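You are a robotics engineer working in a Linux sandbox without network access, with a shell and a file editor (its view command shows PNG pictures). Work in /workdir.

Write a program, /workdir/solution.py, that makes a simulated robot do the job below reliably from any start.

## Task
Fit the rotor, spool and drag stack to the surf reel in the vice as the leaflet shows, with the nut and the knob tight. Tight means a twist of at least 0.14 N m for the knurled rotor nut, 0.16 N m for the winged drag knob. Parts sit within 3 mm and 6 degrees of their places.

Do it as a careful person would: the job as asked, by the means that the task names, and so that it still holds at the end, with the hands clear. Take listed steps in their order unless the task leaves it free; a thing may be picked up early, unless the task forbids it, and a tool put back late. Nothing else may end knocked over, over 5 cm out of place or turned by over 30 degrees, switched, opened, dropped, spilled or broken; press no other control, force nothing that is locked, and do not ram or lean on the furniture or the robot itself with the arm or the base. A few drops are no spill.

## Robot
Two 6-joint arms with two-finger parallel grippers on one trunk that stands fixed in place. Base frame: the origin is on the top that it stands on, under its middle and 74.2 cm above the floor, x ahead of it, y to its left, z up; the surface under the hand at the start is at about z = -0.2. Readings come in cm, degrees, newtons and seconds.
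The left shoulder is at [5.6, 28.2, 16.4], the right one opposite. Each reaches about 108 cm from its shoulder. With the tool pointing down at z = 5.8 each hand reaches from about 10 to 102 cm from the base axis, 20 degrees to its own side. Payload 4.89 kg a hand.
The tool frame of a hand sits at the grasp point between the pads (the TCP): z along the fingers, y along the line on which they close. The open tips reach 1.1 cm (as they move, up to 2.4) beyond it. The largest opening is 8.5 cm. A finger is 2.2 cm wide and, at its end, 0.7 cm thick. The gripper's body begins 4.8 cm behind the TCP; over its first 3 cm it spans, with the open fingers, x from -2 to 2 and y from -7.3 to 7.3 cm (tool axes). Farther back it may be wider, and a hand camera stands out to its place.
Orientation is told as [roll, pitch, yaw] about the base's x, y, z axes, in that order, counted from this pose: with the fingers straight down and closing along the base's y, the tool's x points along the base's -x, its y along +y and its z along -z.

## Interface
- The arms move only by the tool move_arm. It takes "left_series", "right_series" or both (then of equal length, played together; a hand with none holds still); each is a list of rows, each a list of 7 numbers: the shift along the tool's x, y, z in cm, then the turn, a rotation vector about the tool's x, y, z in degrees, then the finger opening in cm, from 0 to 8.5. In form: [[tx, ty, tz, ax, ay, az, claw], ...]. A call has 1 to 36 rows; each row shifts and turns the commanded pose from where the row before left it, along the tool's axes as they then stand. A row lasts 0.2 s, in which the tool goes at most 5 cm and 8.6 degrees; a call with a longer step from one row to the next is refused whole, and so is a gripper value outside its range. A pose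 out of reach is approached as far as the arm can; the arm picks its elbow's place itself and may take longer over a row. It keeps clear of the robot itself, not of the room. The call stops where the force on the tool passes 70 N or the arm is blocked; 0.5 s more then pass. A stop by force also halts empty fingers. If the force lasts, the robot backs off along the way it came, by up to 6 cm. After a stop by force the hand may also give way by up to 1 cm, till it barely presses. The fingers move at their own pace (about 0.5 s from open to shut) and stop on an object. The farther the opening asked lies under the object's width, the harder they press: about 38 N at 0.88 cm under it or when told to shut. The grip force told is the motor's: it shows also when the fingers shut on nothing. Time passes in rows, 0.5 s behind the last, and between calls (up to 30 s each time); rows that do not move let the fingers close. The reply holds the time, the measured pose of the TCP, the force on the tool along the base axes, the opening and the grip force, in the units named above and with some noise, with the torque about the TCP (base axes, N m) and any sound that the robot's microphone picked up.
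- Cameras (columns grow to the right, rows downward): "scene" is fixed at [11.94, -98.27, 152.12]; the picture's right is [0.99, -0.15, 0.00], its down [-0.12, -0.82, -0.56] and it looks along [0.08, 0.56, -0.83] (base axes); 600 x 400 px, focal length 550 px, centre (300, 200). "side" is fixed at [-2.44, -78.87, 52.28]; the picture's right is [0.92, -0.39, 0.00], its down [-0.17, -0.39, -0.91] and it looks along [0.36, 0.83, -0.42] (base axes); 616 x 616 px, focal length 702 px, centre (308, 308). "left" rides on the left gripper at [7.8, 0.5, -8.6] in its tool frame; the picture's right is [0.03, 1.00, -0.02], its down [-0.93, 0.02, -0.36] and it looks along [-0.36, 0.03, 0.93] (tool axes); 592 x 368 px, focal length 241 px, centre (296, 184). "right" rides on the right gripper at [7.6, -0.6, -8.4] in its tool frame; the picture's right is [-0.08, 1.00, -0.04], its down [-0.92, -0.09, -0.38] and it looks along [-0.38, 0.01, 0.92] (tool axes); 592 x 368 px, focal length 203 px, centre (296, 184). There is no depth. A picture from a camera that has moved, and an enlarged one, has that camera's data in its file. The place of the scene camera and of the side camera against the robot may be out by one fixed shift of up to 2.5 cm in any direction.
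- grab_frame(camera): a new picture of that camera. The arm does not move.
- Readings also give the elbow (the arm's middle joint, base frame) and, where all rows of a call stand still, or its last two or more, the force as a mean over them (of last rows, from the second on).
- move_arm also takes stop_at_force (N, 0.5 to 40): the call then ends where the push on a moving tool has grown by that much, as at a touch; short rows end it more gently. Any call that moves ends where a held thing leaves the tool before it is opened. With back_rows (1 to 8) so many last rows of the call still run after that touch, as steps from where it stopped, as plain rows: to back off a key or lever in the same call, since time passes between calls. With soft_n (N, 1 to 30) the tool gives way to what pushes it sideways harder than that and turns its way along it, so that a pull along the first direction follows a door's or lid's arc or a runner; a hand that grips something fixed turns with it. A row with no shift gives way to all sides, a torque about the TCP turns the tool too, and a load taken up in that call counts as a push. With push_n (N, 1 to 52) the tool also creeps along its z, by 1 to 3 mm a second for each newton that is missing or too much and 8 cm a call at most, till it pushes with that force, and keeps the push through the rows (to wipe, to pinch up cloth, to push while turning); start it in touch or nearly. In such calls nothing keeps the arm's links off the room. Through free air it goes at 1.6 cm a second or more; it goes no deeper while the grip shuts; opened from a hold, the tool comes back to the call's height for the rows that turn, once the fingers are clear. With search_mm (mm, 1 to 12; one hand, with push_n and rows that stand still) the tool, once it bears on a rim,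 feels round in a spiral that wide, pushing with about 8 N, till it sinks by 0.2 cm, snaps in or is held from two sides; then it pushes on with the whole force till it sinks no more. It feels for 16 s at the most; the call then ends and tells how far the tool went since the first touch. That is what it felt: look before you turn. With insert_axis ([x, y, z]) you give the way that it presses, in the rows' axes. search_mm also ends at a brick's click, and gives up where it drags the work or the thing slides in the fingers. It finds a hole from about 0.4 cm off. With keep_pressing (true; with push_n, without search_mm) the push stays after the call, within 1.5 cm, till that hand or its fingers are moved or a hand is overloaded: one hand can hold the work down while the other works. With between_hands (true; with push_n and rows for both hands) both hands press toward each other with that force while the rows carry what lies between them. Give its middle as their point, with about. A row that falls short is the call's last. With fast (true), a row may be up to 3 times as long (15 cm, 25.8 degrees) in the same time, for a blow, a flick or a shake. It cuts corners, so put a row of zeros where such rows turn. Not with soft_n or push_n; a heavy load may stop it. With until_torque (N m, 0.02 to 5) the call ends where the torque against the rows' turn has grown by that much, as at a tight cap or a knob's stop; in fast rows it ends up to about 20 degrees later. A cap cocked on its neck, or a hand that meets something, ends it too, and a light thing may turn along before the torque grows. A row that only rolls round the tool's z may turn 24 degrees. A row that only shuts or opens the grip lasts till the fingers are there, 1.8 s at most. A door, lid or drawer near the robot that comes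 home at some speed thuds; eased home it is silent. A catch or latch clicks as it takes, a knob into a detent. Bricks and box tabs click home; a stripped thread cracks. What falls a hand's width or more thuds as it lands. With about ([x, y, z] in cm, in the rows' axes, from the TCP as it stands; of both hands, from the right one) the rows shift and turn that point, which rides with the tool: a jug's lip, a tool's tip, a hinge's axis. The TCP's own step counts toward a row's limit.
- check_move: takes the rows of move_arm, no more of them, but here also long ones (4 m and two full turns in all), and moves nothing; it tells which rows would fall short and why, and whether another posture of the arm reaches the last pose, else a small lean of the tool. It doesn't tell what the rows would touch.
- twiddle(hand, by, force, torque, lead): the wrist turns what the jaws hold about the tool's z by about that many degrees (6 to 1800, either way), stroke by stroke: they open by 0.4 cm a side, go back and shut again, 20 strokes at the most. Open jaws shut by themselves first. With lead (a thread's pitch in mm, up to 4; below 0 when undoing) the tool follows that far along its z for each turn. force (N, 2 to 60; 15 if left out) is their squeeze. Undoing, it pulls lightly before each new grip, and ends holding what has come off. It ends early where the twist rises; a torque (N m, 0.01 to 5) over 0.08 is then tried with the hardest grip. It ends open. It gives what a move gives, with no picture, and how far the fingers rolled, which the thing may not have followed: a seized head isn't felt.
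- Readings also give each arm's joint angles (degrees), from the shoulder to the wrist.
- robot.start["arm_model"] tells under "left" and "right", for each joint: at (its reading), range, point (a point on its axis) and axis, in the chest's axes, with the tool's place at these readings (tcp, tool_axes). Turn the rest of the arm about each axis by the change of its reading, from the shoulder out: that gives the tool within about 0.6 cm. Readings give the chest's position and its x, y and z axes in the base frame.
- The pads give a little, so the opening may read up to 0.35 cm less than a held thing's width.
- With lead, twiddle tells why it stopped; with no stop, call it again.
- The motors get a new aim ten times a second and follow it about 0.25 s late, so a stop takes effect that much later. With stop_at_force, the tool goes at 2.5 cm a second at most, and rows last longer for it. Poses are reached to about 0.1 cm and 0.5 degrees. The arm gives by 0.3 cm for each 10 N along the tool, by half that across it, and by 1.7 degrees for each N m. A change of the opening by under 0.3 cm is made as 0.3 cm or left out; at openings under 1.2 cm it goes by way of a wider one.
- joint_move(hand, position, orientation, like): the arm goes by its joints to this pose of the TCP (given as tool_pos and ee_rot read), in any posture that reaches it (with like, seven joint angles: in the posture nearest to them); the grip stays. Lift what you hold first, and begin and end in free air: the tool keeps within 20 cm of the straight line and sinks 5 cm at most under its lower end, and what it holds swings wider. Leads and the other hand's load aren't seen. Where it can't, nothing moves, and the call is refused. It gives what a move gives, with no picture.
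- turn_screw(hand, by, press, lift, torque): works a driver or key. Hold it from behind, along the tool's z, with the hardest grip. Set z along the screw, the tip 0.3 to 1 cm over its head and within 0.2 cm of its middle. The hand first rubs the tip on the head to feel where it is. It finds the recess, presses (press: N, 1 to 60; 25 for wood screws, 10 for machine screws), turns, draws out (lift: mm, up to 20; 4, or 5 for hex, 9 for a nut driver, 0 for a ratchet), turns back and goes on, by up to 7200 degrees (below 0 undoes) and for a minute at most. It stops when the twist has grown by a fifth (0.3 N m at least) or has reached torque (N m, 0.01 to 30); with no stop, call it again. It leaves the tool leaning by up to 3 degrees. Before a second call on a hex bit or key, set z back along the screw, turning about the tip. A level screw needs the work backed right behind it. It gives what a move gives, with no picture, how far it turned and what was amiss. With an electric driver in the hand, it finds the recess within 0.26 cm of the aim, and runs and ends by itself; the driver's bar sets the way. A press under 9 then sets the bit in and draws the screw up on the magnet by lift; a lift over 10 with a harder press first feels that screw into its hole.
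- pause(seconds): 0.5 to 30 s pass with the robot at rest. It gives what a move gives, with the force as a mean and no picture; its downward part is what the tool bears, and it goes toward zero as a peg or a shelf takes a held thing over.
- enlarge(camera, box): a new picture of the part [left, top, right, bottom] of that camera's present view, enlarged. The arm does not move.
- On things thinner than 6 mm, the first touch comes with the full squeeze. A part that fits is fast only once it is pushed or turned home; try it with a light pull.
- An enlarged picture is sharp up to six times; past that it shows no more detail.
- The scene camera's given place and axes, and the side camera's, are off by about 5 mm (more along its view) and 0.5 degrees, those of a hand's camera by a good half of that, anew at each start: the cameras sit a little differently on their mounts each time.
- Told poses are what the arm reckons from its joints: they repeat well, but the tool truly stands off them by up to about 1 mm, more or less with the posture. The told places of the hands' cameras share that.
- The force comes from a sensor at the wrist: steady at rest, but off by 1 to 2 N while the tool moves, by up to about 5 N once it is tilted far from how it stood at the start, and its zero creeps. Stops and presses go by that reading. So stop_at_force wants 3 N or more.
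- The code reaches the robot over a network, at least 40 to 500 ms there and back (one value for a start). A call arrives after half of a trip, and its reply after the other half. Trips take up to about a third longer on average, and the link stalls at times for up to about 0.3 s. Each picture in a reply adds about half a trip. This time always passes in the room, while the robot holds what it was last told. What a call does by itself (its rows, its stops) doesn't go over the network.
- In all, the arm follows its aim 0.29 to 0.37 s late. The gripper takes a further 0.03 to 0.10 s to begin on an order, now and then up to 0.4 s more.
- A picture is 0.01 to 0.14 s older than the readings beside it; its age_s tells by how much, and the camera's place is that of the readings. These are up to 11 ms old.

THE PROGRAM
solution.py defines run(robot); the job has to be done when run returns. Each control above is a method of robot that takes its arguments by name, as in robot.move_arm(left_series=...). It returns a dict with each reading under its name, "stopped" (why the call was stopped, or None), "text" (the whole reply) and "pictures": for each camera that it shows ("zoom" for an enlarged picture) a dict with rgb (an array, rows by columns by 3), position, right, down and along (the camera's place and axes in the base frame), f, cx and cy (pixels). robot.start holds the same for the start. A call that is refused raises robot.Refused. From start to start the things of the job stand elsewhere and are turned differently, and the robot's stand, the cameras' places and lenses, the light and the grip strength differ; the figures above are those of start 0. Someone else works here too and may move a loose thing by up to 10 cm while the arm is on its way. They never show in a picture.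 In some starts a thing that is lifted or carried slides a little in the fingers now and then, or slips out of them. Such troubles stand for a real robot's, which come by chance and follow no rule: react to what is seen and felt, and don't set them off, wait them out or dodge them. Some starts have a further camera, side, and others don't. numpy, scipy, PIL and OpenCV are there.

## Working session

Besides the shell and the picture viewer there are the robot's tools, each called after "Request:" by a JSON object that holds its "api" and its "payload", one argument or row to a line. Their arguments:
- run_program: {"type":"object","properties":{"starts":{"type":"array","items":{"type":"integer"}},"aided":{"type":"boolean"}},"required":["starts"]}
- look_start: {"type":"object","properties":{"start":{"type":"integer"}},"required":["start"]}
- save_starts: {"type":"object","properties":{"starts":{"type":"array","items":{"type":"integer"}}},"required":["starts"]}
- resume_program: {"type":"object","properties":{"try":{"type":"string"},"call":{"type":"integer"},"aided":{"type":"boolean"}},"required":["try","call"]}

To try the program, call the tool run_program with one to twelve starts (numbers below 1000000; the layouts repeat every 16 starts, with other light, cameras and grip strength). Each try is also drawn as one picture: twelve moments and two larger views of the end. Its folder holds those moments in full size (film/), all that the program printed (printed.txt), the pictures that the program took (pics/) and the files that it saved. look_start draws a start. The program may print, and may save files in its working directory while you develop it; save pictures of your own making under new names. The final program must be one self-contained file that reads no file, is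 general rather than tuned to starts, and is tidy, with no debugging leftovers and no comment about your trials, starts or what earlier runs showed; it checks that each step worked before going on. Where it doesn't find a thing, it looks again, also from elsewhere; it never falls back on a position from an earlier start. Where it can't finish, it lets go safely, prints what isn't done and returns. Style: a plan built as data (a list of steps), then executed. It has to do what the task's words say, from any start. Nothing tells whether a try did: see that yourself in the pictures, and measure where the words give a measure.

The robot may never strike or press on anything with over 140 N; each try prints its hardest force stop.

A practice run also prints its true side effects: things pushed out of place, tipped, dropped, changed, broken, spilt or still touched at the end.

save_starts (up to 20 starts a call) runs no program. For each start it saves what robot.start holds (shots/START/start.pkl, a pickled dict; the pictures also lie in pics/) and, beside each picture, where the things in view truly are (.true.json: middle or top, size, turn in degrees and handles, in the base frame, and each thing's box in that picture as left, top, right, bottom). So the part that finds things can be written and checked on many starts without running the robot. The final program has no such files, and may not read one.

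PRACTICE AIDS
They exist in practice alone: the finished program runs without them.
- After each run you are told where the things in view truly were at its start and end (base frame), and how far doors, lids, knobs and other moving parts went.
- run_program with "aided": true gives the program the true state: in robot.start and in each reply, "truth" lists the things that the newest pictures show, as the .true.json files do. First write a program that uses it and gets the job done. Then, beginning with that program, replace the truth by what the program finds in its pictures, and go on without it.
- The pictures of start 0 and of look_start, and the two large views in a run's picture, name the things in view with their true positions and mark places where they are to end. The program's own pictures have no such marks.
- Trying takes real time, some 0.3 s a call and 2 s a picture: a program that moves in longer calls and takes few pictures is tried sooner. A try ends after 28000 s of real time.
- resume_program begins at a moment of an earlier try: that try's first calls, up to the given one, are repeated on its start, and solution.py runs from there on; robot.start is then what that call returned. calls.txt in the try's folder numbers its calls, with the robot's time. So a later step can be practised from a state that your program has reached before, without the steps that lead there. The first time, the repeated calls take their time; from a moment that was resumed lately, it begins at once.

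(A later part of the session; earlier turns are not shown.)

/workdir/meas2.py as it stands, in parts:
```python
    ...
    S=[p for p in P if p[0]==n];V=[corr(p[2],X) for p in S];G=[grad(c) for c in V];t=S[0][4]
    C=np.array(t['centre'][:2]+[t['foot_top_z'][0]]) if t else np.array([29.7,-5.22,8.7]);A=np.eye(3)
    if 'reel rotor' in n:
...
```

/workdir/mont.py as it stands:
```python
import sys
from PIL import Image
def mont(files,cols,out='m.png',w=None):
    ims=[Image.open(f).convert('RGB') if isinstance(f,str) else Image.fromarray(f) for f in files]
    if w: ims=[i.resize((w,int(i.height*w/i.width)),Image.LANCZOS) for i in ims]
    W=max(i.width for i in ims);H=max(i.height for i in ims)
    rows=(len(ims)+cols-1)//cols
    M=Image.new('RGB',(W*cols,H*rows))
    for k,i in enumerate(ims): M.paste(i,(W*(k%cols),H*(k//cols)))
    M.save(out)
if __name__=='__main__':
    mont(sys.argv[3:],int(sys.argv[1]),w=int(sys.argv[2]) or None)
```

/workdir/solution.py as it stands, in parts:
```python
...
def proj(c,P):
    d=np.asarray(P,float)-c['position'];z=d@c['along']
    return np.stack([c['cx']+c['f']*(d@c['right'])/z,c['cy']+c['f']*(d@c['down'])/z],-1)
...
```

```bash
mkdir -p /workdir/src && cd /workdir
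cat > src/a_geometry.py <<'E'
"""Assembles the surf reel in the vice in the order of its leaflet.

Lengths are in cm, angles in degrees, poses are 4 x 4 matrices in the base frame.
A part's own frame has its origin in the middle of its foot and z along its bore.
"""
import itertools
from dataclasses import dataclass, field
from functools import cached_property

import cv2
import numpy as np
from scipy import ndimage
from scipy.optimize import least_squares
from scipy.spatial.transform import Rotation

X, Y, Z = np.eye(3)


class Trouble(Exception):
    """A step did not work out as it should."""


# ---------------------------------------------------------------- geometry

def norm(v):
    return np.linalg.norm(v, axis=-1)


def unit(v):
    return v / (np.linalg.norm(v, axis=-1, keepdims=True) + 1e-12)


def wrap(degrees, period=360):
    return (degrees + period / 2) % period - period / 2


def heading(v):
    return np.degrees(np.arctan2(v[1], v[0]))


def angle_between(a, b):
    return np.degrees(np.arctan2(norm(np.cross(a, b)), a @ b))


def level(degrees):
    """Level unit vectors with these headings."""
    a = np.radians(degrees)
    return np.stack([np.cos(a), np.sin(a), 0 * a], -1)


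def shift(v):
    pose = np.eye(4)
    pose[:3, 3] = v
    return pose


def turn(rotvec):
    pose = np.eye(4)
    pose[:3, :3] = cv2.Rodrigues(np.radians(np.asarray(rotvec, float)))[0]
    return pose


def frame(x, y, z, origin):
    pose = np.eye(4)
    pose[:3] = np.stack([x, y, z, origin], 1)
    return pose


def lean(axis):
    """The shortest turn that takes z to this axis."""
    return turn(unit(np.cross(Z, axis)) * angle_between(Z, axis))


def rotvec_of(pose):
    return Rotation.from_matrix(pose[:3, :3]).as_rotvec(degrees=True)


def place(pose):
    return pose[:3, 3]


def tilt_of(pose):
    return angle_between(Z, pose[:3, 2])


def inverse(pose):
    return np.linalg.inv(pose)


def carry(pose, points):
    return points @ pose[:3, :3].T + pose[:3, 3]


def grid(*axes):
    return np.stack(np.meshgrid(*axes, indexing="ij"), -1)


def hand_down(position, yaw=0.0):
    """The pose of a tool that points straight down."""
    return shift(position) @ turn(Z * yaw) @ np.diag([-1.0, 1, -1, 1])


E
cat > src/b_parts.py <<'E'
# ---------------------------------------------------------------- the parts

ALL, NEAR, FAR = 0, 1, -1


@dataclass(frozen=True)
class Ring:
    """A circular edge of a part: which side of it a camera sees, and how uneven it is."""
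    radius: float
    height: float
    side: int = ALL
    rough: float = 0.0
    arc: tuple = (0, 360)


@dataclass(frozen=True)
class Part:
    name: str
    radius: float
    height: float
    rings: tuple


DISC_RINGS = (Ring(1.65, .15, FAR), Ring(1.65, 0, NEAR), Ring(.36, .12, NEAR))
BEARING = Part("pinion bearing", 1.1, .8, (Ring(.93, .81), Ring(.70, .81), Ring(1.1, .77, FAR), Ring(1.1, .02, NEAR)))
CLUTCH = Part("roller clutch", 1.4, 1.55, (Ring(1.35, 1.2, rough=.05), Ring(.72, 1.55, FAR), Ring(.72, 1.2, NEAR), Ring(.53, 1.47, NEAR), Ring(1.35, 0, NEAR, .05)))
HOOD = Part("clutch hood", 1.9, 1.85, (Ring(1.9, 1.82), Ring(.8, 1.8, NEAR), Ring(1.9, 0, NEAR)))
ROTOR = Part("surf reel rotor", 2.65, 2.4, (Ring(2.65, 2.3), Ring(2.65, 0, NEAR), Ring(.53, 2.25, NEAR)))
NUT = Part("knurled rotor nut", 1.1, 1.4, (Ring(1.08, 1.4, rough=.03), Ring(.65, 1.4), Ring(1.08, 0, NEAR, .03)))
CLICK = Part("click wheel", 1.1, .8, (Ring(1.05, .8, rough=.06), Ring(.45, .8), Ring(1.05, 0, NEAR, .06)))
SPOOL = Part("surf reel spool", 3.05, 4.35, (Ring(2.98, 4.2), Ring(1.87, 4.35), Ring(3.05, 0, NEAR), Ring(.32, 2.38)))
CARBON = Part("carbon drag disc", 1.65, .15, DISC_RINGS)
STEEL = Part("steel drag disc", 1.65, .15, DISC_RINGS)
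BRONZE = Part("bronze drag disc", 1.65, .15, DISC_RINGS)
PLATE = Part("pressure plate", 1.65, .6, (Ring(1.65, .2, FAR), Ring(1.65, 0, NEAR), Ring(.9, .6, NEAR), Ring(.36, .55, NEAR)))
KNOB = Part("winged drag knob", 2.1, 2.3, (Ring(1.81, 1.08), Ring(1.53, 1.08), Ring(2.1, .93, FAR), Ring(2.1, .6, NEAR)))


E
cat > src/c_vision.py <<'E'
# ---------------------------------------------------------------- pictures

def lookup(image, pixels):
    """The image's values at these pixel places, nought outside it."""
    flat = pixels.reshape(-1, pixels.shape[-2], 2).astype(np.float32) - 0.5
    values = cv2.remap(image, flat, None, cv2.INTER_LINEAR)
    return values.reshape(pixels.shape[:-1] + image.shape[2:])


class Picture:
    """A picture from a hand's camera, placed with that camera's present calibration."""

    def __init__(self, raw, camera, tool, opening):
        self.camera, self.tool, self.opening = camera, tool, opening
        self.rgb = np.asarray(raw["rgb"], np.uint8)
        self.size = np.array(self.rgb.shape[1::-1])
        self.f, self.centre = raw["f"], np.array([raw["cx"], raw["cy"]])
        self.told = frame(raw["right"], raw["down"], raw["along"], raw["position"])

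    @property
    def pose(self):
        return self.told @ self.camera.correction

    def project(self, points):
        local = carry(inverse(self.pose), points)
        return self.centre + self.f * local[..., :2] / np.maximum(local[..., 2:], 0.1)

    def rays(self, pixels):
        local = np.concatenate([(pixels - self.centre) / self.f, np.ones_like(pixels[..., :1])], -1)
        return unit(local @ self.pose[:3, :3].T)

    def contains(self, pixels, border=2):
        return np.all((pixels > border) & (pixels < self.size - border), -1)

    def colours(self):
        """The picture with its colour cast taken out."""
        return self.rgb.astype(np.float32) / self.camera.cast.astype(np.float32)


def edge_field(colours, blur=1.0, faint=0.02):
    """Thin edges of a picture as (cos, sin) of twice their normal's angle, up to 1 long."""
    smooth = cv2.GaussianBlur(np.log(colours + 20), (0, 0), blur)
    gx, gy = cv2.Sobel(smooth, -1, 1, 0) / 8, cv2.Sobel(smooth, -1, 0, 1) / 8
    double = np.dstack([(gx * gx - gy * gy).sum(2), (2 * gx * gy).sum(2)])
    strength = np.sqrt(norm(double))
    normal = np.arctan2(double[..., 1], double[..., 0]) / 2
    step = np.dstack([np.cos(normal), np.sin(normal)])
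    pixels = grid(*map(np.arange, strength.shape))[..., ::-1] + 0.5
    ridge = (strength >= lookup(strength, pixels + step)) & (strength > lookup(strength, pixels - step))
    weight = ridge * strength ** 2 / (strength ** 2 + faint ** 2)
    return (unit(double) * weight[..., None]).astype(np.float32)


# ---------------------------------------------------------------- fitting a part's edges

def outline(part, pose, picture):
    """Points on the part's visible edges (its own frame), their normals in the picture, their play in pixels."""
    eye = carry(inverse(pose), place(picture.pose))
    points, tangents, rough = [], [], []
    for ring in part.rings:
        out = level(np.arange(*ring.arc, 6 / ring.radius ** 0.5))
        if ring.side:
            out = out[ring.side * (out @ eye - ring.radius) > 0.1 * norm(eye[:2])]
        points.append(out * ring.radius + Z * ring.height)
        tangents.append(np.cross(Z, out))
        rough.append(np.full(len(out), ring.rough))
    points, tangents, rough = map(np.concatenate, (points, tangents, rough))
    pixels = picture.project(carry(pose, points))
    along = unit(picture.project(carry(pose, points + 0.01 * tangents)) - pixels)
    play = np.hypot(0.7, np.hypot(rough, 0.012) * picture.f / norm(eye))
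    return points, along[:, ::-1] * [1, -1], play


def slide_onto(part, pose, pictures, fields, scale):
    """Shifts a guessed pose to where its outline lies best on the pictures' edges."""
    middle = carry(pose, Z * part.rings[0].height)
    normal_matrix, pull, score = 1e-3 * np.eye(3), np.zeros(3), 0.0
    for picture, edges in zip(pictures, fields):
        points, normals, _ = outline(part, pose, picture)
        offsets = np.round((picture.project(carry(pose, points)) - picture.project(middle)) / scale).astype(int)
        half = np.abs(offsets).max()
        kernel = np.zeros((2 * half + 1, 2 * half + 1, 2), np.float32)
        double = np.c_[normals[:, 0] ** 2 - normals[:, 1] ** 2, 2 * normals[:, 0] * normals[:, 1]]
        np.add.at(kernel, (offsets[:, 1] + half, offsets[:, 0] + half), double / len(points))
        match = sum(cv2.filter2D(edges[..., i], -1, kernel[..., i], borderType=cv2.BORDER_CONSTANT) for i in (0, 1))
        _, best, _, pixel = cv2.minMaxLoc(match)
        ray = picture.rays((np.array(pixel) + 0.5) * scale)
        across = np.eye(3) - np.outer(ray, ray)
        normal_matrix += across
        pull += across @ (place(picture.pose) - middle)
        score += best
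    return score, shift(np.linalg.solve(normal_matrix, pull)) @ pose


def match_edges(part, pose, picture, reach):
    """Pairs the outline with the edges next to it. Returns a pose's misfits and the count of points tried."""
    points, normals, play = outline(part, pose, picture)
    pixels = picture.project(carry(pose, points))
    steps = np.arange(-16, 16.1, 0.5)
    lines = pixels[:, None] + normals[:, None] * steps[:, None]
    profiles = lookup(picture.colours(), np.clip(lines, 1, picture.size - 1))
    slope = norm(ndimage.gaussian_filter1d(profiles, 2.0, axis=1, order=1))
    contrast = slope / (profiles.mean(2) + 20)
    crest = (slope >= np.roll(slope, 1, 1)) & (slope > np.roll(slope, -1, 1)) & (contrast > 0.006)
    merit = crest * np.sqrt(contrast) * np.exp(-0.5 * (steps / (reach * play[:, None])) ** 2)
    index = merit[:, 1:-1].argmax(1) + 1
    rows = np.arange(len(points))
    before, at, after = (slope[rows, index + i] for i in (-1, 0, 1))
    offset = steps[index] + 0.25 * np.clip((after - before) / (2 * at - before - after + 1e-9), -1, 1)
    found = (merit[rows, index] > 1e-3) & picture.contains(pixels)
    edges = pixels + normals * offset[:, None]

    def misfit(other):
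        return (((picture.project(carry(other, points)) - edges) * normals).sum(1) / play)[found]
    return misfit, len(points)


def refine(part, pose, pictures, belief=lambda pose: []):
    """Fits the outline to the edges. Returns the pose and the share of the outline that lies on edges."""
    for reach in (5, 3, 2, 2):
        matches = [match_edges(part, pose, picture, reach) for picture in pictures]

        def misfits(x):
            moved = pose @ shift(x[:3]) @ turn(x[3:] * 20)
            return np.concatenate([misfit(moved) for misfit, _ in matches] + [belief(moved), x])
        x = least_squares(misfits, np.zeros(6), loss="cauchy", f_scale=reach / 2, max_nfev=15).x
        pose = pose @ shift(x[:3]) @ turn(x[3:] * 20)
    support = np.mean([np.sum(np.abs(misfit(pose)) < 1.5) / count for misfit, count in matches])
    return pose, support


def locate(part, guesses, pictures, belief=lambda pose: []):
    """The pose near one of the guesses that the pictures bear out best, and its support."""
    scale = 3
    fields = []
    for picture in pictures:
        small = cv2.resize(picture.colours(), None, fx=1 / scale, fy=1 / scale, interpolation=cv2.INTER_AREA)
        fields.append(cv2.GaussianBlur(edge_field(small, faint=0.04), (0, 0), 1.2))
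    slid = sorted((slide_onto(part, guess, pictures, fields, scale) for guess in guesses), key=lambda s: -s[0])
    return max((refine(part, pose, pictures, belief) for _, pose in slid[:3]), key=lambda fit: fit[1])


@dataclass
class Camera:
    """What is known of a hand's camera beyond the data that come with its pictures."""
    correction: np.ndarray = field(default_factory=lambda: np.eye(4))
    cast: np.ndarray = field(default_factory=lambda: np.ones(3))
    calibrated: bool = False


E
cat > src/e_arm.py <<'E'
# ---------------------------------------------------------------- the arms

WIDE_OPEN = 8.5


def finger_reach(opening):
    """How far the fingertips stand beyond the TCP; they swing forward on an arc as they shut."""
    return np.sqrt(5.71 ** 2 - ((opening - 1.27) / 2) ** 2) - 3.27


class Linkage:
    """An arm's kinematics in its elbow-up posture.

    A posture is (swing, shoulder, elbow, pitch of the wrist, side lean of the tool, roll of the tool).
    """

    def __init__(self, start, side):
        model = start["arm_model"][side]
        points = np.array(model["point"])
        self.shoulder = start["chest position"] + points[0] @ np.array(start["chest axes"])
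        self.inward = -np.sign(self.shoulder[1])
        self.offset = abs((points[5] - points[0]) @ model["axis"][1])
        self.upper = norm(np.cross(points[3] - points[1], model["axis"][1]))
        self.fore = norm(points[4] - points[3])
        self.wrist = abs((points[6] - points[5]) @ model["axis"][5])
        self.hand = abs((model["tcp"] - points[5]) @ model["axis"][6])
        self.elbow_limit, self.roll_limit = model["range"][3][1], model["range"][6][1]

    def _axes(self, swing):
        return level(swing), level(swing + 90)

    def posture(self, tool):
        """The posture for a tool pose, or None if the arm cannot take it with room to spare."""
        centre = place(tool) - self.hand * tool[:3, 2] - self.shoulder
        if norm(centre[:2]) < self.offset + 1:
            return None
        swing = heading(centre) - self.inward * np.degrees(np.arcsin(self.offset / norm(centre[:2])))
        ahead, left = self._axes(swing)
        link = unit(np.cross(tool[:3, 2], left))
        out, up = (centre - self.wrist * link) @ np.c_[ahead, Z]
        cosine = (out ** 2 + up ** 2 - self.upper ** 2 - self.fore ** 2) / (2 * self.upper * self.fore)
        elbow = np.arccos(np.clip(cosine, -1, 1))
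        if not 12 < np.degrees(elbow) < self.elbow_limit - 1:
            return None
        shoulder = np.arctan2(out, up) - np.arctan2(self.fore * np.sin(elbow), self.upper + self.fore * np.cos(elbow))
        pitch = np.arctan2(-link[2], link @ ahead)
        roll = np.arctan2(tool[:3, 1] @ link, -tool[:3, 0] @ link)
        return np.r_[swing, np.degrees([shoulder, elbow, pitch, np.arcsin(tool[:3, 2] @ left), roll])]

    def joints(self, posture):
        """The places of elbow and wrist in the arm's plane, the step to the upper arm's plane, and the tool."""
        ahead, left = self._axes(posture[0])
        shoulder, fore = np.radians([posture[1], posture[1] + posture[2]])
        elbow = self.shoulder + self.upper * (np.sin(shoulder) * ahead + np.cos(shoulder) * Z)
        wrist = elbow + self.fore * (np.sin(fore) * ahead + np.cos(fore) * Z)
        step = self.inward * self.offset * left
        tool = (shift(wrist + step) @ turn(Z * posture[0]) @ turn(Y * posture[3]) @ shift(X * self.wrist)
                @ turn(X * posture[4]) @ hand_down(-Z * self.hand, -posture[5]))
        return elbow, wrist, step, tool

    def tool(self, posture):
        return self.joints(posture)[3]


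class Arm:
    """One arm with its gripper and camera. All moves are reckoned from the measured pose."""

    def __init__(self, robot, readings, side):
        self.robot, self.readings, self.side = robot, readings, side
        self.linkage = Linkage(robot.start, side)
        self.camera = Camera()
        self.claw = min(self.opening, WIDE_OPEN)
        self.lens = Picture(robot.start["pictures"][side], self.camera, self.tool, self.opening)

    @property
    def tool(self):
        pose = shift(self.readings[self.side + "_tool_pos"])
        pose[:3, :3] = Rotation.from_euler("xyz", self.readings[self.side + "_ee_rot"], degrees=True).as_matrix()
        return pose @ hand_down([0, 0, 0])

    @property
    def opening(self):
        return self.readings[self.side + "_grip_width"]

    @property
    def force(self):
        return np.array(self.readings[self.side + "_force"])

    @property
    def moment(self):
        return np.array(self.readings[self.side + "_moment"])

    def call(self, control, **arguments):
        try:
            reply = getattr(self.robot, control)(**arguments)
        except self.robot.Refused as refusal:
            raise Trouble(f"{control} was refused: {refusal}") from refusal
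        self.readings.update(reply)
        return reply

    def rows(self, poses):
        steps = [inverse(a) @ b for a, b in itertools.pairwise([self.tool, *poses])]
        return [[*map(float, place(step)), *map(float, rotvec_of(step)), float(self.claw)] for step in steps]

    def play(self, poses, **options):
        """Moves through the poses, one a row. Returns why the move was stopped, or None."""
        rows = self.rows(poses)
        for first in range(0, len(rows), 36):
            stopped = self.call("move_arm", **{self.side + "_series": rows[first:first + 36]}, **options)["stopped"]
            if stopped:
                return stopped
        return None

    def line(self, goal, pace, spin=7.0):
        """Poses on the straight way to the goal, at most a pace apart."""
        start = self.tool
        way, twist = place(goal) - place(start), rotvec_of(inverse(start) @ goal)
        count = int(max(1, np.ceil(norm(way) / pace), np.ceil(norm(twist) / spin)))
        return [shift(way * t) @ start @ turn(twist * t) for t in np.arange(1, count + 1) / count]

    def follow(self, poses, **options):
        """Moves through free air, comes to rest and checks that the hand has arrived."""
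        stopped = self.play([*poses, poses[-1]], **options)
        miss = inverse(self.tool) @ poses[-1]
        if stopped or norm(place(miss)) > 0.8 or norm(rotvec_of(miss)) > 3:
            raise Trouble(f"the {self.side} hand did not get there: {stopped or 'it fell short'}")

    def glide(self, goal, pace=3.0):
        self.follow(self.line(goal, pace))

    def settle(self, goal):
        """Takes out the small error that a longer move leaves."""
        for _ in range(3):
            miss = inverse(self.tool) @ goal
            if norm(place(miss)) < 0.025 and norm(rotvec_of(miss)) < 0.25:
                return
            self.glide(goal, 1.5)

    def feel(self, goal, force, pace=0.15):
        """Moves slowly towards the goal. Tells whether it met this force on the way."""
        return self.play(self.line(goal, pace), stop_at_force=force) is not None

    def grip(self, opening):
        self.claw = float(np.clip(opening, 0, WIDE_OPEN))
        self.play([self.tool] * 2)

    def rest(self, seconds=0.5):
        self.call("pause", seconds=seconds)

    def look(self, box=None):
        if box is None:
            raw = self.call("grab_frame", camera=self.side)["pictures"][self.side]
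        else:
            raw = self.call("enlarge", camera=self.side, box=[int(round(v)) for v in box])["pictures"]["zoom"]
        return Picture(raw, self.camera, self.tool, self.opening)

    def look_at(self, point, radius):
        """An enlarged picture of the ball with this radius round the point."""
        as_at_start = carry(self.lens.tool @ inverse(self.tool), point)
        distance = norm(as_at_start - place(self.lens.pose))
        size = self.lens.size
        half = size * np.clip(radius * self.lens.f / distance / size[1], 1 / 12, 1 / 2)
        middle = np.clip(self.lens.project(as_at_start), half, size - half)
        return self.look([*(middle - half), *(middle + half)])


E
cat > build.sh <<'E'
#!/bin/bash
cd /workdir; cat src/*.py > lib.py; cat lib.py "$@" > solution.py
E
chmod +x build.sh; ./build.sh; python3 -c "
from lib import *
import pickle
class R: pass
for s in (4,9,5):
  r=R();r.start=pickle.load(open(f'shots/{s}/start.pkl','rb'))
  for side in ('left','right'):
    a=Arm(r,dict(r.start),side);q=a.linkage.posture(a.tool)
    print(q.round(1),r.start[side+'_joint angles'],abs(a.linkage.tool(q)-a.tool).max().round(5),a.linkage.shoulder.round(2),a.linkage.joints(q)[0].round(1),r.start[side+'_elbow'])
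print(vars(a.linkage))
"
```

```text
[-10.3   0.6  89.2  -0.    0.  -10.3] [10.3, 0.6, 0.0, 89.2, 89.8, 90.0, 10.3] 0.0 [ 6.02 42.02 16.4 ] [ 6.4 41.9 58.9] [6.3, 41.21, 58.9]
[12.3  2.9 80.4 -0.1 -0.  12.2] [12.3, 2.9, 0.0, 80.3, 83.3, 90.0, 12.3] 0.0 [  6.02 -41.98  16.4 ] [  8.1 -41.5  58.9] [8.0, -40.88, 58.8]
[  1.   -1.7 135.5  22.3  -1.5   0.8] [-0.7, -10.9, 0.0, 136.1, 109.1, 89.0, -0.2] 0.0 [ 6.67 41.92 16.44] [ 5.4 41.9 58.9] [-1.31, 41.12, 58.19]
[ -0.2 -14.3 134.    6.9  -0.6   1. ] [-0.8, -23.0, 0.0, 135.1, 111.3, 89.9, 0.2] 0.0 [  6.47 -42.08  16.43] [ -4.  -42.1  57.6] [-10.12, -41.1, 55.61]
[73.3 -9.4 90.6 -0.   0.  73.3] [-73.3, -9.4, 0.0, 90.7, 81.3, 90.0, -73.3] 0.0 [ 5.99 41.99 16.4 ] [ 4.  35.4 58.3] [4.71, 35.09, 58.3]
[40.9  7.6 79.5  0.1 -0.  41. ] [40.9, 7.6, 0.0, 79.5, 87.1, 90.0, 41.0] 0.0 [  5.99 -42.01  16.4 ] [ 10.3 -38.3  58.5] [9.8, -37.8, 58.51]
{'shoulder': array([  5.99, -42.01,  16.4 ]), 'inward': np.float64(1.0), 'offset': np.float64(13.400379000000004), 'upper': np.float64(42.506202779810515), 'fore': np.float64(39.20230222831307), 'wrist': np.float64(10.006819000000004), 'hand': np.float64(24.202589), 'elbow_limit': 164.0, 'roll_limit': 175.0}
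```

```bash
cd /workdir
cat > x_common.py <<'E'
import pickle
def hop(a,goal,z=22):
    t=a.tool
    if t[2,3]<z: a.glide(shift(Z*(z-t[2,3]))@t,4)
    q0=a.linkage.posture(a.tool);q1=a.linkage.posture(shift(Z*max(0,z-goal[2,3]))@goal)
    T=[a.linkage.tool(q0+(q1-q0)*s) for s in np.linspace(0,1,41)]
    n=int(np.ceil(40*max(max(norm(place(u)-place(v))/4.3,norm(rotvec_of(inverse(u)@v))/7.5) for u,v in zip(T,T[1:]))))
    a.follow([a.linkage.tool(q0+(q1-q0)*s) for s in np.linspace(0,1,n+1)[1:]])
    if goal[2,3]<z:a.glide(goal,3)
def st(a,tag=''):
    print(tag,'t',a.readings['clock'],'p',place(a.tool),'F',a.force,'M',a.moment,'w',a.opening,a.readings[a.side+'_grasp_force'])
def setup(robot):
    rd=dict(robot.start);L,R=Arm(robot,rd,'left'),Arm(robot,rd,'right')
    R.camera.correction=shift([.263,.027,-.238])@turn([-.242,-.098,-.317])
    return L,R
E
cat > x5.py <<'E'
def run(robot):
    T={t['name']:t for t in robot.start['truth']}
    L,a=setup(robot)
    L.glide(hand_down([50,27,45]))
    pics=[]
    for n,yaws,h,half in (('roller clutch',(-70,70),6,2.2),('winged drag knob',(-70,-30,20),9,3),('knurled rotor nut',(-90,-45,0),9,2),('click wheel',(-90,-30),12,2)):
        P=np.array(T[n]['centre'])
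        hop(a,hand_down(P+Z*h,yaws[0]))
        for y in yaws:
            a.glide(hand_down(P+Z*h,y));pics.append((n,a.look_at(P,half),T[n]))
    P=np.array([29.7,-5.2,12])
    for y in (0,90,180):
        hop(a,hand_down([29.7,-5.2,22],y));pics.append(('reel',a.look_at(P,4),None));pics.append(('reelw',a.look_at(P+[3,0,-8],12),None))
    n='pressure plate';P=np.array(T[n]['centre'])
    for y in (-60,30):
        hop(a,hand_down(P+Z*6,y),22 if y<0 else 0);pics.append((n,a.look_at(P,2.2),T[n]))
    pickle.dump([(n,vars(p)|{'camera':None},t) for n,p,t in pics],open('pics.pkl','wb'))
E
./build.sh x_common.py x5.py
```

```text
(no output)
```

Request:
{"api": "run_program", "payload": {
  "starts": [4],
  "aided": true
}}

```text
start 4: the program ran to its end; ended at 83 s after 50 calls; force stops 0; side effects: none; picture: runs/009_start4/film.png
truly, at the start (base frame, cm): pinion bearing middle [25.7, -15.7, 0.9], turned 153.0 degrees; roller clutch middle [15.1, -2.7, 0.5], turned -168.0 degrees; clutch hood middle [47.2, -26.9, 0.6], turned 70.0 degrees; surf reel rotor middle [43.7, -15.7, 2.9], turned -74.0 degrees; click wheel middle [45.3, 0.2, 0.1], turned 178.0 degrees; surf reel spool middle [30.3, -33.8, 2.7], turned 97.0 degrees; carbon drag disc middle [24.0, 14.6, 1.4], turned 74.0 degrees; steel drag disc middle [24.4, 27.9, 1.4], turned 81.0 degrees; carbon drag disc middle [31.2, 21.1, 1.4], turned -91.0 degrees; bronze drag disc middle [24.2, 21.3, 1.4], turned -93.0 degrees; carbon drag disc middle [31.0, 14.3, 1.4], turned 85.0 degrees; pressure plate middle [31.4, 27.9, 1.6], turned -82.0 degrees; knurled rotor nut middle [44.8, 5.8, 0.4], turned -128.0 degrees; winged drag knob middle [21.9, 0.7, 0.9], turned 31.0 degrees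; leaflet middle [59.6, 2.8, 13.0], turned -92.0 degrees; white parts board middle [24.5, 21.3, 0.7], turned -92.0 degrees
truly, at the end (base frame, cm): pinion bearing middle [25.7, -15.7, 0.9], turned 153.0 degrees; roller clutch middle [15.1, -2.7, 0.5], turned -168.0 degrees; clutch hood middle [47.2, -26.9, 0.6], turned 70.0 degrees; surf reel rotor middle [43.7, -15.7, 2.9], turned -74.0 degrees; click wheel middle [45.3, 0.2, 0.1], turned 178.0 degrees; surf reel spool middle [30.3, -33.8, 2.7], turned 97.0 degrees; carbon drag disc middle [24.0, 14.6, 1.4], turned 74.0 degrees; steel drag disc middle [24.4, 27.9, 1.4], turned 81.0 degrees; carbon drag disc middle [31.2, 21.1, 1.4], turned -91.0 degrees; bronze drag disc middle [24.2, 21.3, 1.4], turned -93.0 degrees; carbon drag disc middle [31.0, 14.3, 1.4], turned 85.0 degrees; pressure plate middle [31.4, 27.9, 1.6], turned -82.0 degrees; knurled rotor nut middle [44.8, 5.8, 0.4], turned -128.0 degrees; winged drag knob middle [21.9, 0.7, 0.9], turned 31.0 degrees; white parts board middle [24.5, 21.3, 0.7], turned -92.0 degrees; leaflet middle [59.6, 2.8, 13.0], turned -92.0 degrees
```

```bash
cd /workdir && cat > dbg.py <<'E'
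from lib import *
import lib,pickle,time
from mont import mont
CAM=Camera(shift([.263,.027,-.238])@turn([-.242,-.098,-.317]))
def revive(d,cam=CAM):
    p=Picture.__new__(Picture);p.__dict__.update(d);p.camera=cam;return p
def draw(part,pose,p):
    im=p.rgb.copy()
    for u in p.project(carry(pose,outline(part,pose,p)[0])):
        cv2.circle(im,tuple(np.round((u-.5)*8).astype(int)),8,(255,0,255),-1,cv2.LINE_AA,3)
    return im
def closeups():
    D={}
    for n,c,z,(p,R),t in pickle.load(open('runs/008_start4/pics.pkl','rb'))[:12]:
        D.setdefault(n,[t]).append(Picture(z,CAM,frame(*R.T,p),8.5))
    for n,d,t in pickle.load(open('runs/009_start4/pics.pkl','rb')):
        D.setdefault(n,[t]).append(revive(d))
    for n,c,z,(p,R) in pickle.load(open('runs/006_start4/pics.pkl','rb'))[:3]:
        D.setdefault('carbon drag disc',[dict(centre=[31,14.3],foot_top_z=[1.3])]).append(Picture(z,CAM,frame(*R.T,p),8.5))
    return D
E
cat > meas3.py <<'E'
from dbg import *
from dataclasses import replace
D=closeups();ims=[]
for part in (BEARING,CLUTCH,HOOD,ROTOR,NUT,CLICK,SPOOL,PLATE,KNOB,CARBON):
    t,*V=D[part.name];C=np.r_[t['centre'][:2],t['foot_top_z'][0]]
    G=[shift(C)]+[shift(C)@turn(level(a)*k) for k in (12,25) for a in range(0,360,45)]
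    t0=time.time();pose,sup=locate(part,G,V)
    print(part.name,(place(pose)-C).round(2),round(tilt_of(pose),1),round(sup,2),round(time.time()-t0,1))
    for r in part.rings:
        x=np.array([r.radius,r.height])
        for reach in (4,3,2):
            M=[match_edges(replace(part,rings=(replace(r,radius=x[0],height=x[1]),)),pose,v,reach) for v in V]
            f=lambda y:np.concatenate([m(pose@shift(Z*(y[1]-x[1]))@np.diag([y[0]/x[0]]*2+[1,1])) for m,_ in M])
            y=least_squares(f,x,loss='cauchy').x;s=(abs(f(y))<1.5).sum()/sum(c for _,c in M);x=y
        print('    ',(r.radius,r.height,r.side),x.round(3),round(s,2),end='')
    print()
    ims.append(draw(part,pose,V[0]))
mont(ims[:9],3)
E
python3 meas3.py
```

```text
pinion bearing [ 0.02 -0.01  0.01] 0.1 0.99 0.4
     (0.93, 0.81, 0) [0.931 0.811] 1.0     (0.7, 0.81, 0) [0.697 0.813] 1.0     (1.1, 0.77, -1) [1.072 0.81 ] 1.0     (1.1, 0.02, 1) [1.101 0.021] 0.95
roller clutch [-0.04  0.05  0.01] 2.9 0.79 0.3
     (1.35, 1.2, 0) [1.302 1.223] 0.88     (0.72, 1.55, -1) [0.744 1.587] 0.65     (0.72, 1.2, 1) [0.704 1.131] 0.86     (0.53, 1.47, 1) [0.555 1.522] 0.72     (1.35, 0, 1) [1.372 0.054] 0.95
clutch hood [ 0.03 -0.02  0.01] 0.6 0.97 0.4
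     (1.9, 1.82, 0) [1.9   1.817] 0.97     (0.8, 1.8, 1) [0.806 1.812] 1.0     (1.9, 0, 1) [1.905 0.046] 0.97
surf reel rotor [-1.18 -0.4   0.66] 5.9 0.7 0.4
     (2.65, 2.3, 0) [2.641 2.292] 0.67     (2.65, 0, 1) [2.731 0.402] 0.83     (0.53, 2.25, 1) [0.558 2.347] 0.77
knurled rotor nut [0.01 0.02 0.08] 0.4 0.9 0.4
     (1.08, 1.4, 0) [1.08  1.388] 0.94     (0.65, 1.4, 0) [0.653 1.404] 0.81     (1.08, 0, 1) [ 1.086e+00 -1.000e-03] 0.98
click wheel [ 0.01 -0.04  0.08] 0.6 1.0 0.3
     (1.05, 0.8, 0) [1.075 0.749] 0.89     (0.45, 0.8, 0) [0.455 0.802] 1.0     (1.05, 0, 1) [ 1.036 -0.178] 1.0
surf reel spool [-0.02  0.06 -0.01] 0.0 0.8 0.5
     (2.98, 4.2, 0) [2.98  4.209] 0.74     (1.87, 4.35, 0) [1.858 4.357] 0.89     (3.05, 0, 1) [ 3.03  -0.041] 0.86     (0.32, 2.38, 0) [0.311 2.331] 0.89
pressure plate [-0.01  0.01  0.11] 0.5 0.92 0.3
     (1.65, 0.2, -1) [1.646 0.173] 1.0     (1.65, 0, 1) [ 1.606 -0.051] 0.95     (0.9, 0.6, 1) [0.894 0.573] 0.92     (0.36, 0.55, 1) [0.332 0.509] 1.0
winged drag knob [ 0.02 -0.01 -0.13] 0.5 0.78 0.5
     (1.81, 1.08, 0) [1.814 1.076] 0.86     (1.53, 1.08, 0) [1.539 1.074] 0.84     (2.1, 0.93, -1) [2.105 0.912] 0.87     (2.1, 0.6, 1) [2.076 0.757] 0.7
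carbon drag disc [0.04 0.01 0.05] 0.4 0.98 0.4
     (1.65, 0.15, -1) [1.649 0.138] 1.0     (1.65, 0, 1) [1.649 0.014] 0.99     (0.36, 0.12, 1) [0.352 0.118] 0.98
```

View /workdir/m.png

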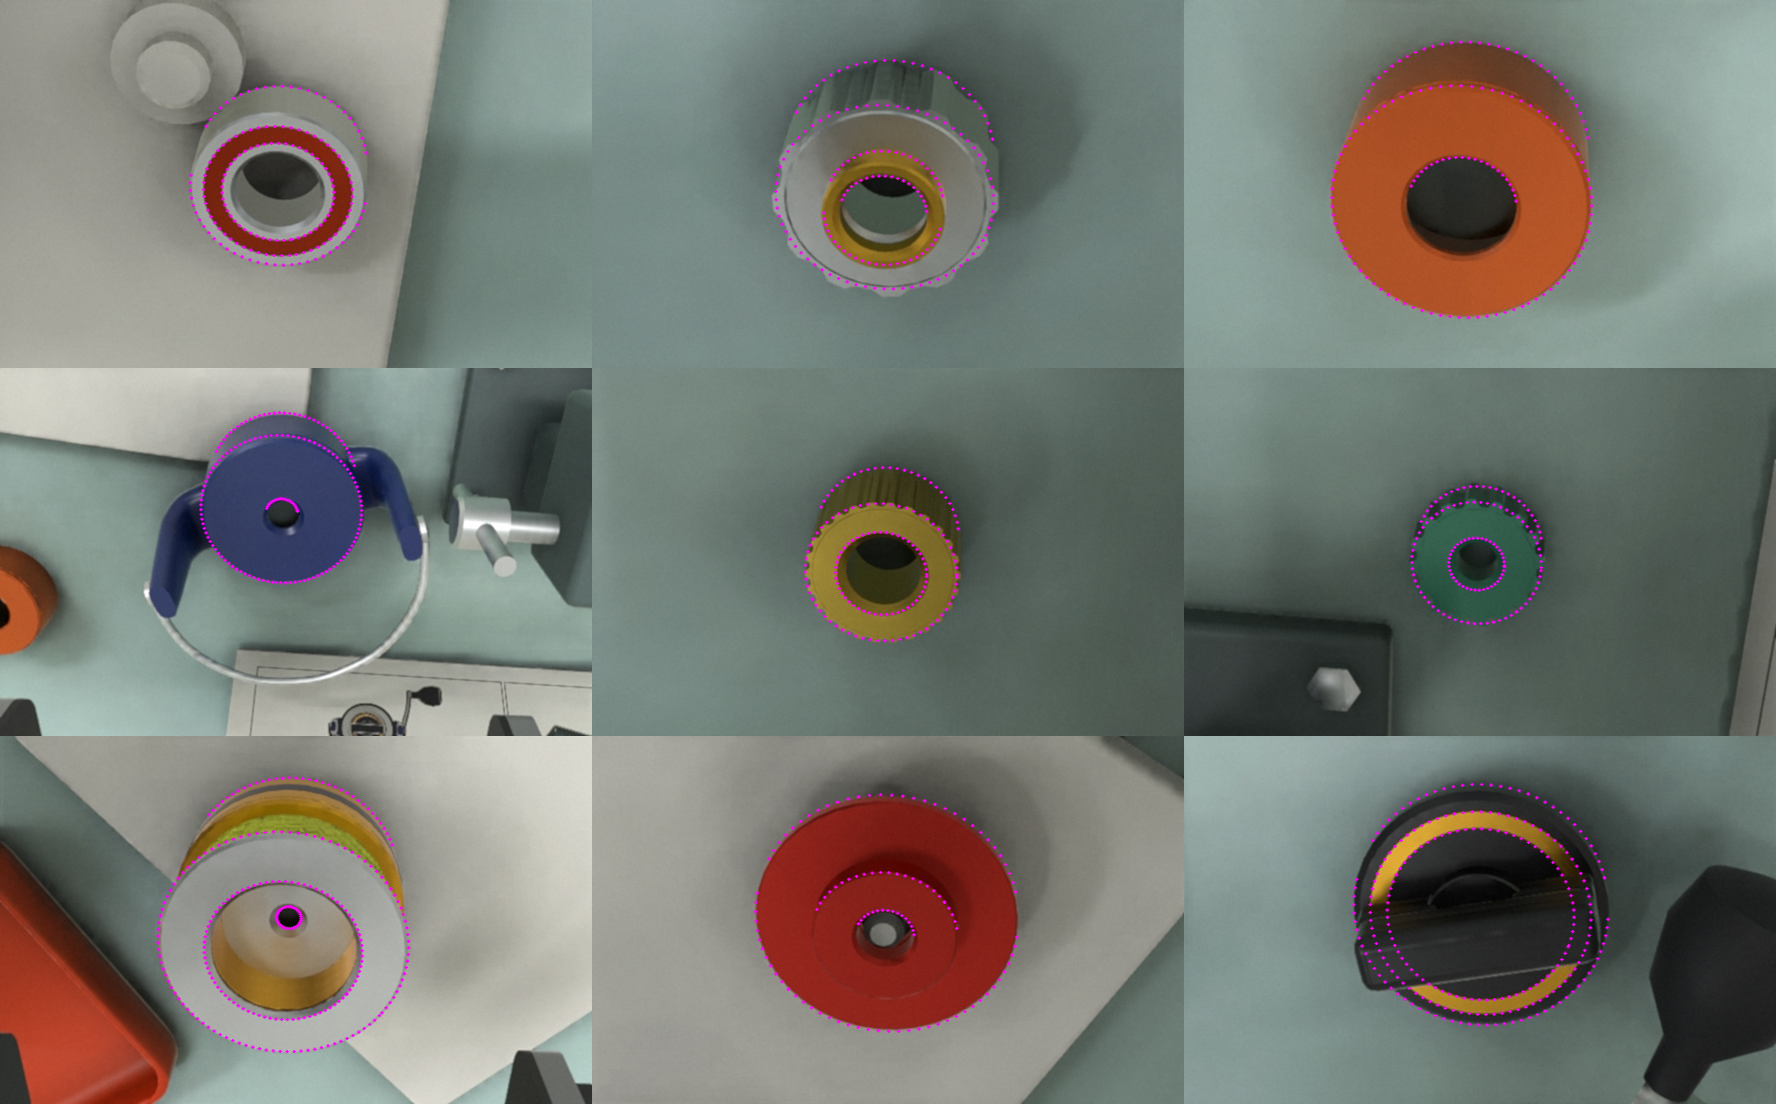

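```bash
cd /workdir && cat > meas4.py <<'E'
from dbg import *
from dataclasses import replace
D=closeups()
t,*V=D[ROTOR.name];C=np.r_[t['centre'][:2],t['foot_top_z'][0]]
G=[shift(C)]+[shift(C)@turn(level(a)*k) for k in (12,25) for a in range(0,360,45)]
best=[]
for h in (1.6,1.7,1.8,1.9,2,2.1,2.2):
  for r in (2.55,2.6,2.65,2.7):
    part=replace(ROTOR,rings=(Ring(r,h-.08,FAR),Ring(r,0,NEAR),Ring(.53,h-.15,NEAR),Ring(.68,h)))
    pose,sup=locate(part,G,V);best.append((round(sup,3),h,r,place(pose).round(2),tilt_of(pose).round(1),pose))
best.sort(key=lambda b:-b[0])
for b in best[:4]:print(b[:5])
pose=best[0][5]
def plane(p,pose,h,w,s):
    g=grid(np.arange(w,-w,-1/s),np.arange(-w,w,1/s))
    o=lookup(p.rgb,p.project(carry(pose,np.dstack([g[...,1],g[...,0],g[...,0]*0+h]))))
    return o
def gridded(o,w,s,st=1):
    o=((o/255.)**.7*255).astype(np.uint8)
    for x in np.arange(-w,w,st):
        for y in np.arange(-w,w,st): cv2.circle(o,(int((x+w)*s),int((y+w)*s)),1,(255,255,0) if x==0 or y==0 else (255,0,255),-1)
    return o
pose=pose@turn(Z*(16-heading(pose[:3,0])))
ims=[gridded(np.mean([plane(p,pose,h,6,30) for p in V],0),6,30) for h in (4.8,5.1,5.4,5.8)]
t,*V=D[KNOB.name];C=np.r_[t['centre'][:2],t['foot_top_z'][0]]
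kp=shift(C+[.02,-.01,0])@turn(Z*31)
ims+=[gridded(plane(p,kp,2.25,3,60),3,60,.5) for p in V]
from prof import section
p=V[2];print(place(p.pose))
g=grid(np.arange(9,-3,-1/30),np.arange(-6,6,1/30))
p=D[ROTOR.name][1]
ims.append(gridded(lookup(p.rgb,p.project(carry(pose,np.dstack([g[...,0]*0,g[...,1],g[...,0]])))),6,30))
V=D['reelw'][1:];rp=shift([29.7,-5.22,-.3])@turn(Z*-2)
ims+=[gridded(np.mean([plane(p,rp,h,18,10) for p in V],0),18,10,2) for h in (.6,4,6.5,9)]
mont(ims,4)
E
python3 meas4.py
```

```text
(np.float64(0.85), 2.2, 2.7, array([ 42.48, -16.12,   0.12]), np.float64(10.3))
(np.float64(0.843), 2.1, 2.7, array([ 42.48, -16.13,   0.21]), np.float64(10.9))
(np.float64(0.84), 2, 2.7, array([ 42.48, -16.12,   0.31]), np.float64(11.4))
(np.float64(0.826), 2.2, 2.65, array([ 42.47, -16.14,   0.16]), np.float64(10.5))
[14.0037221 -1.1548746 18.383088 ]
```

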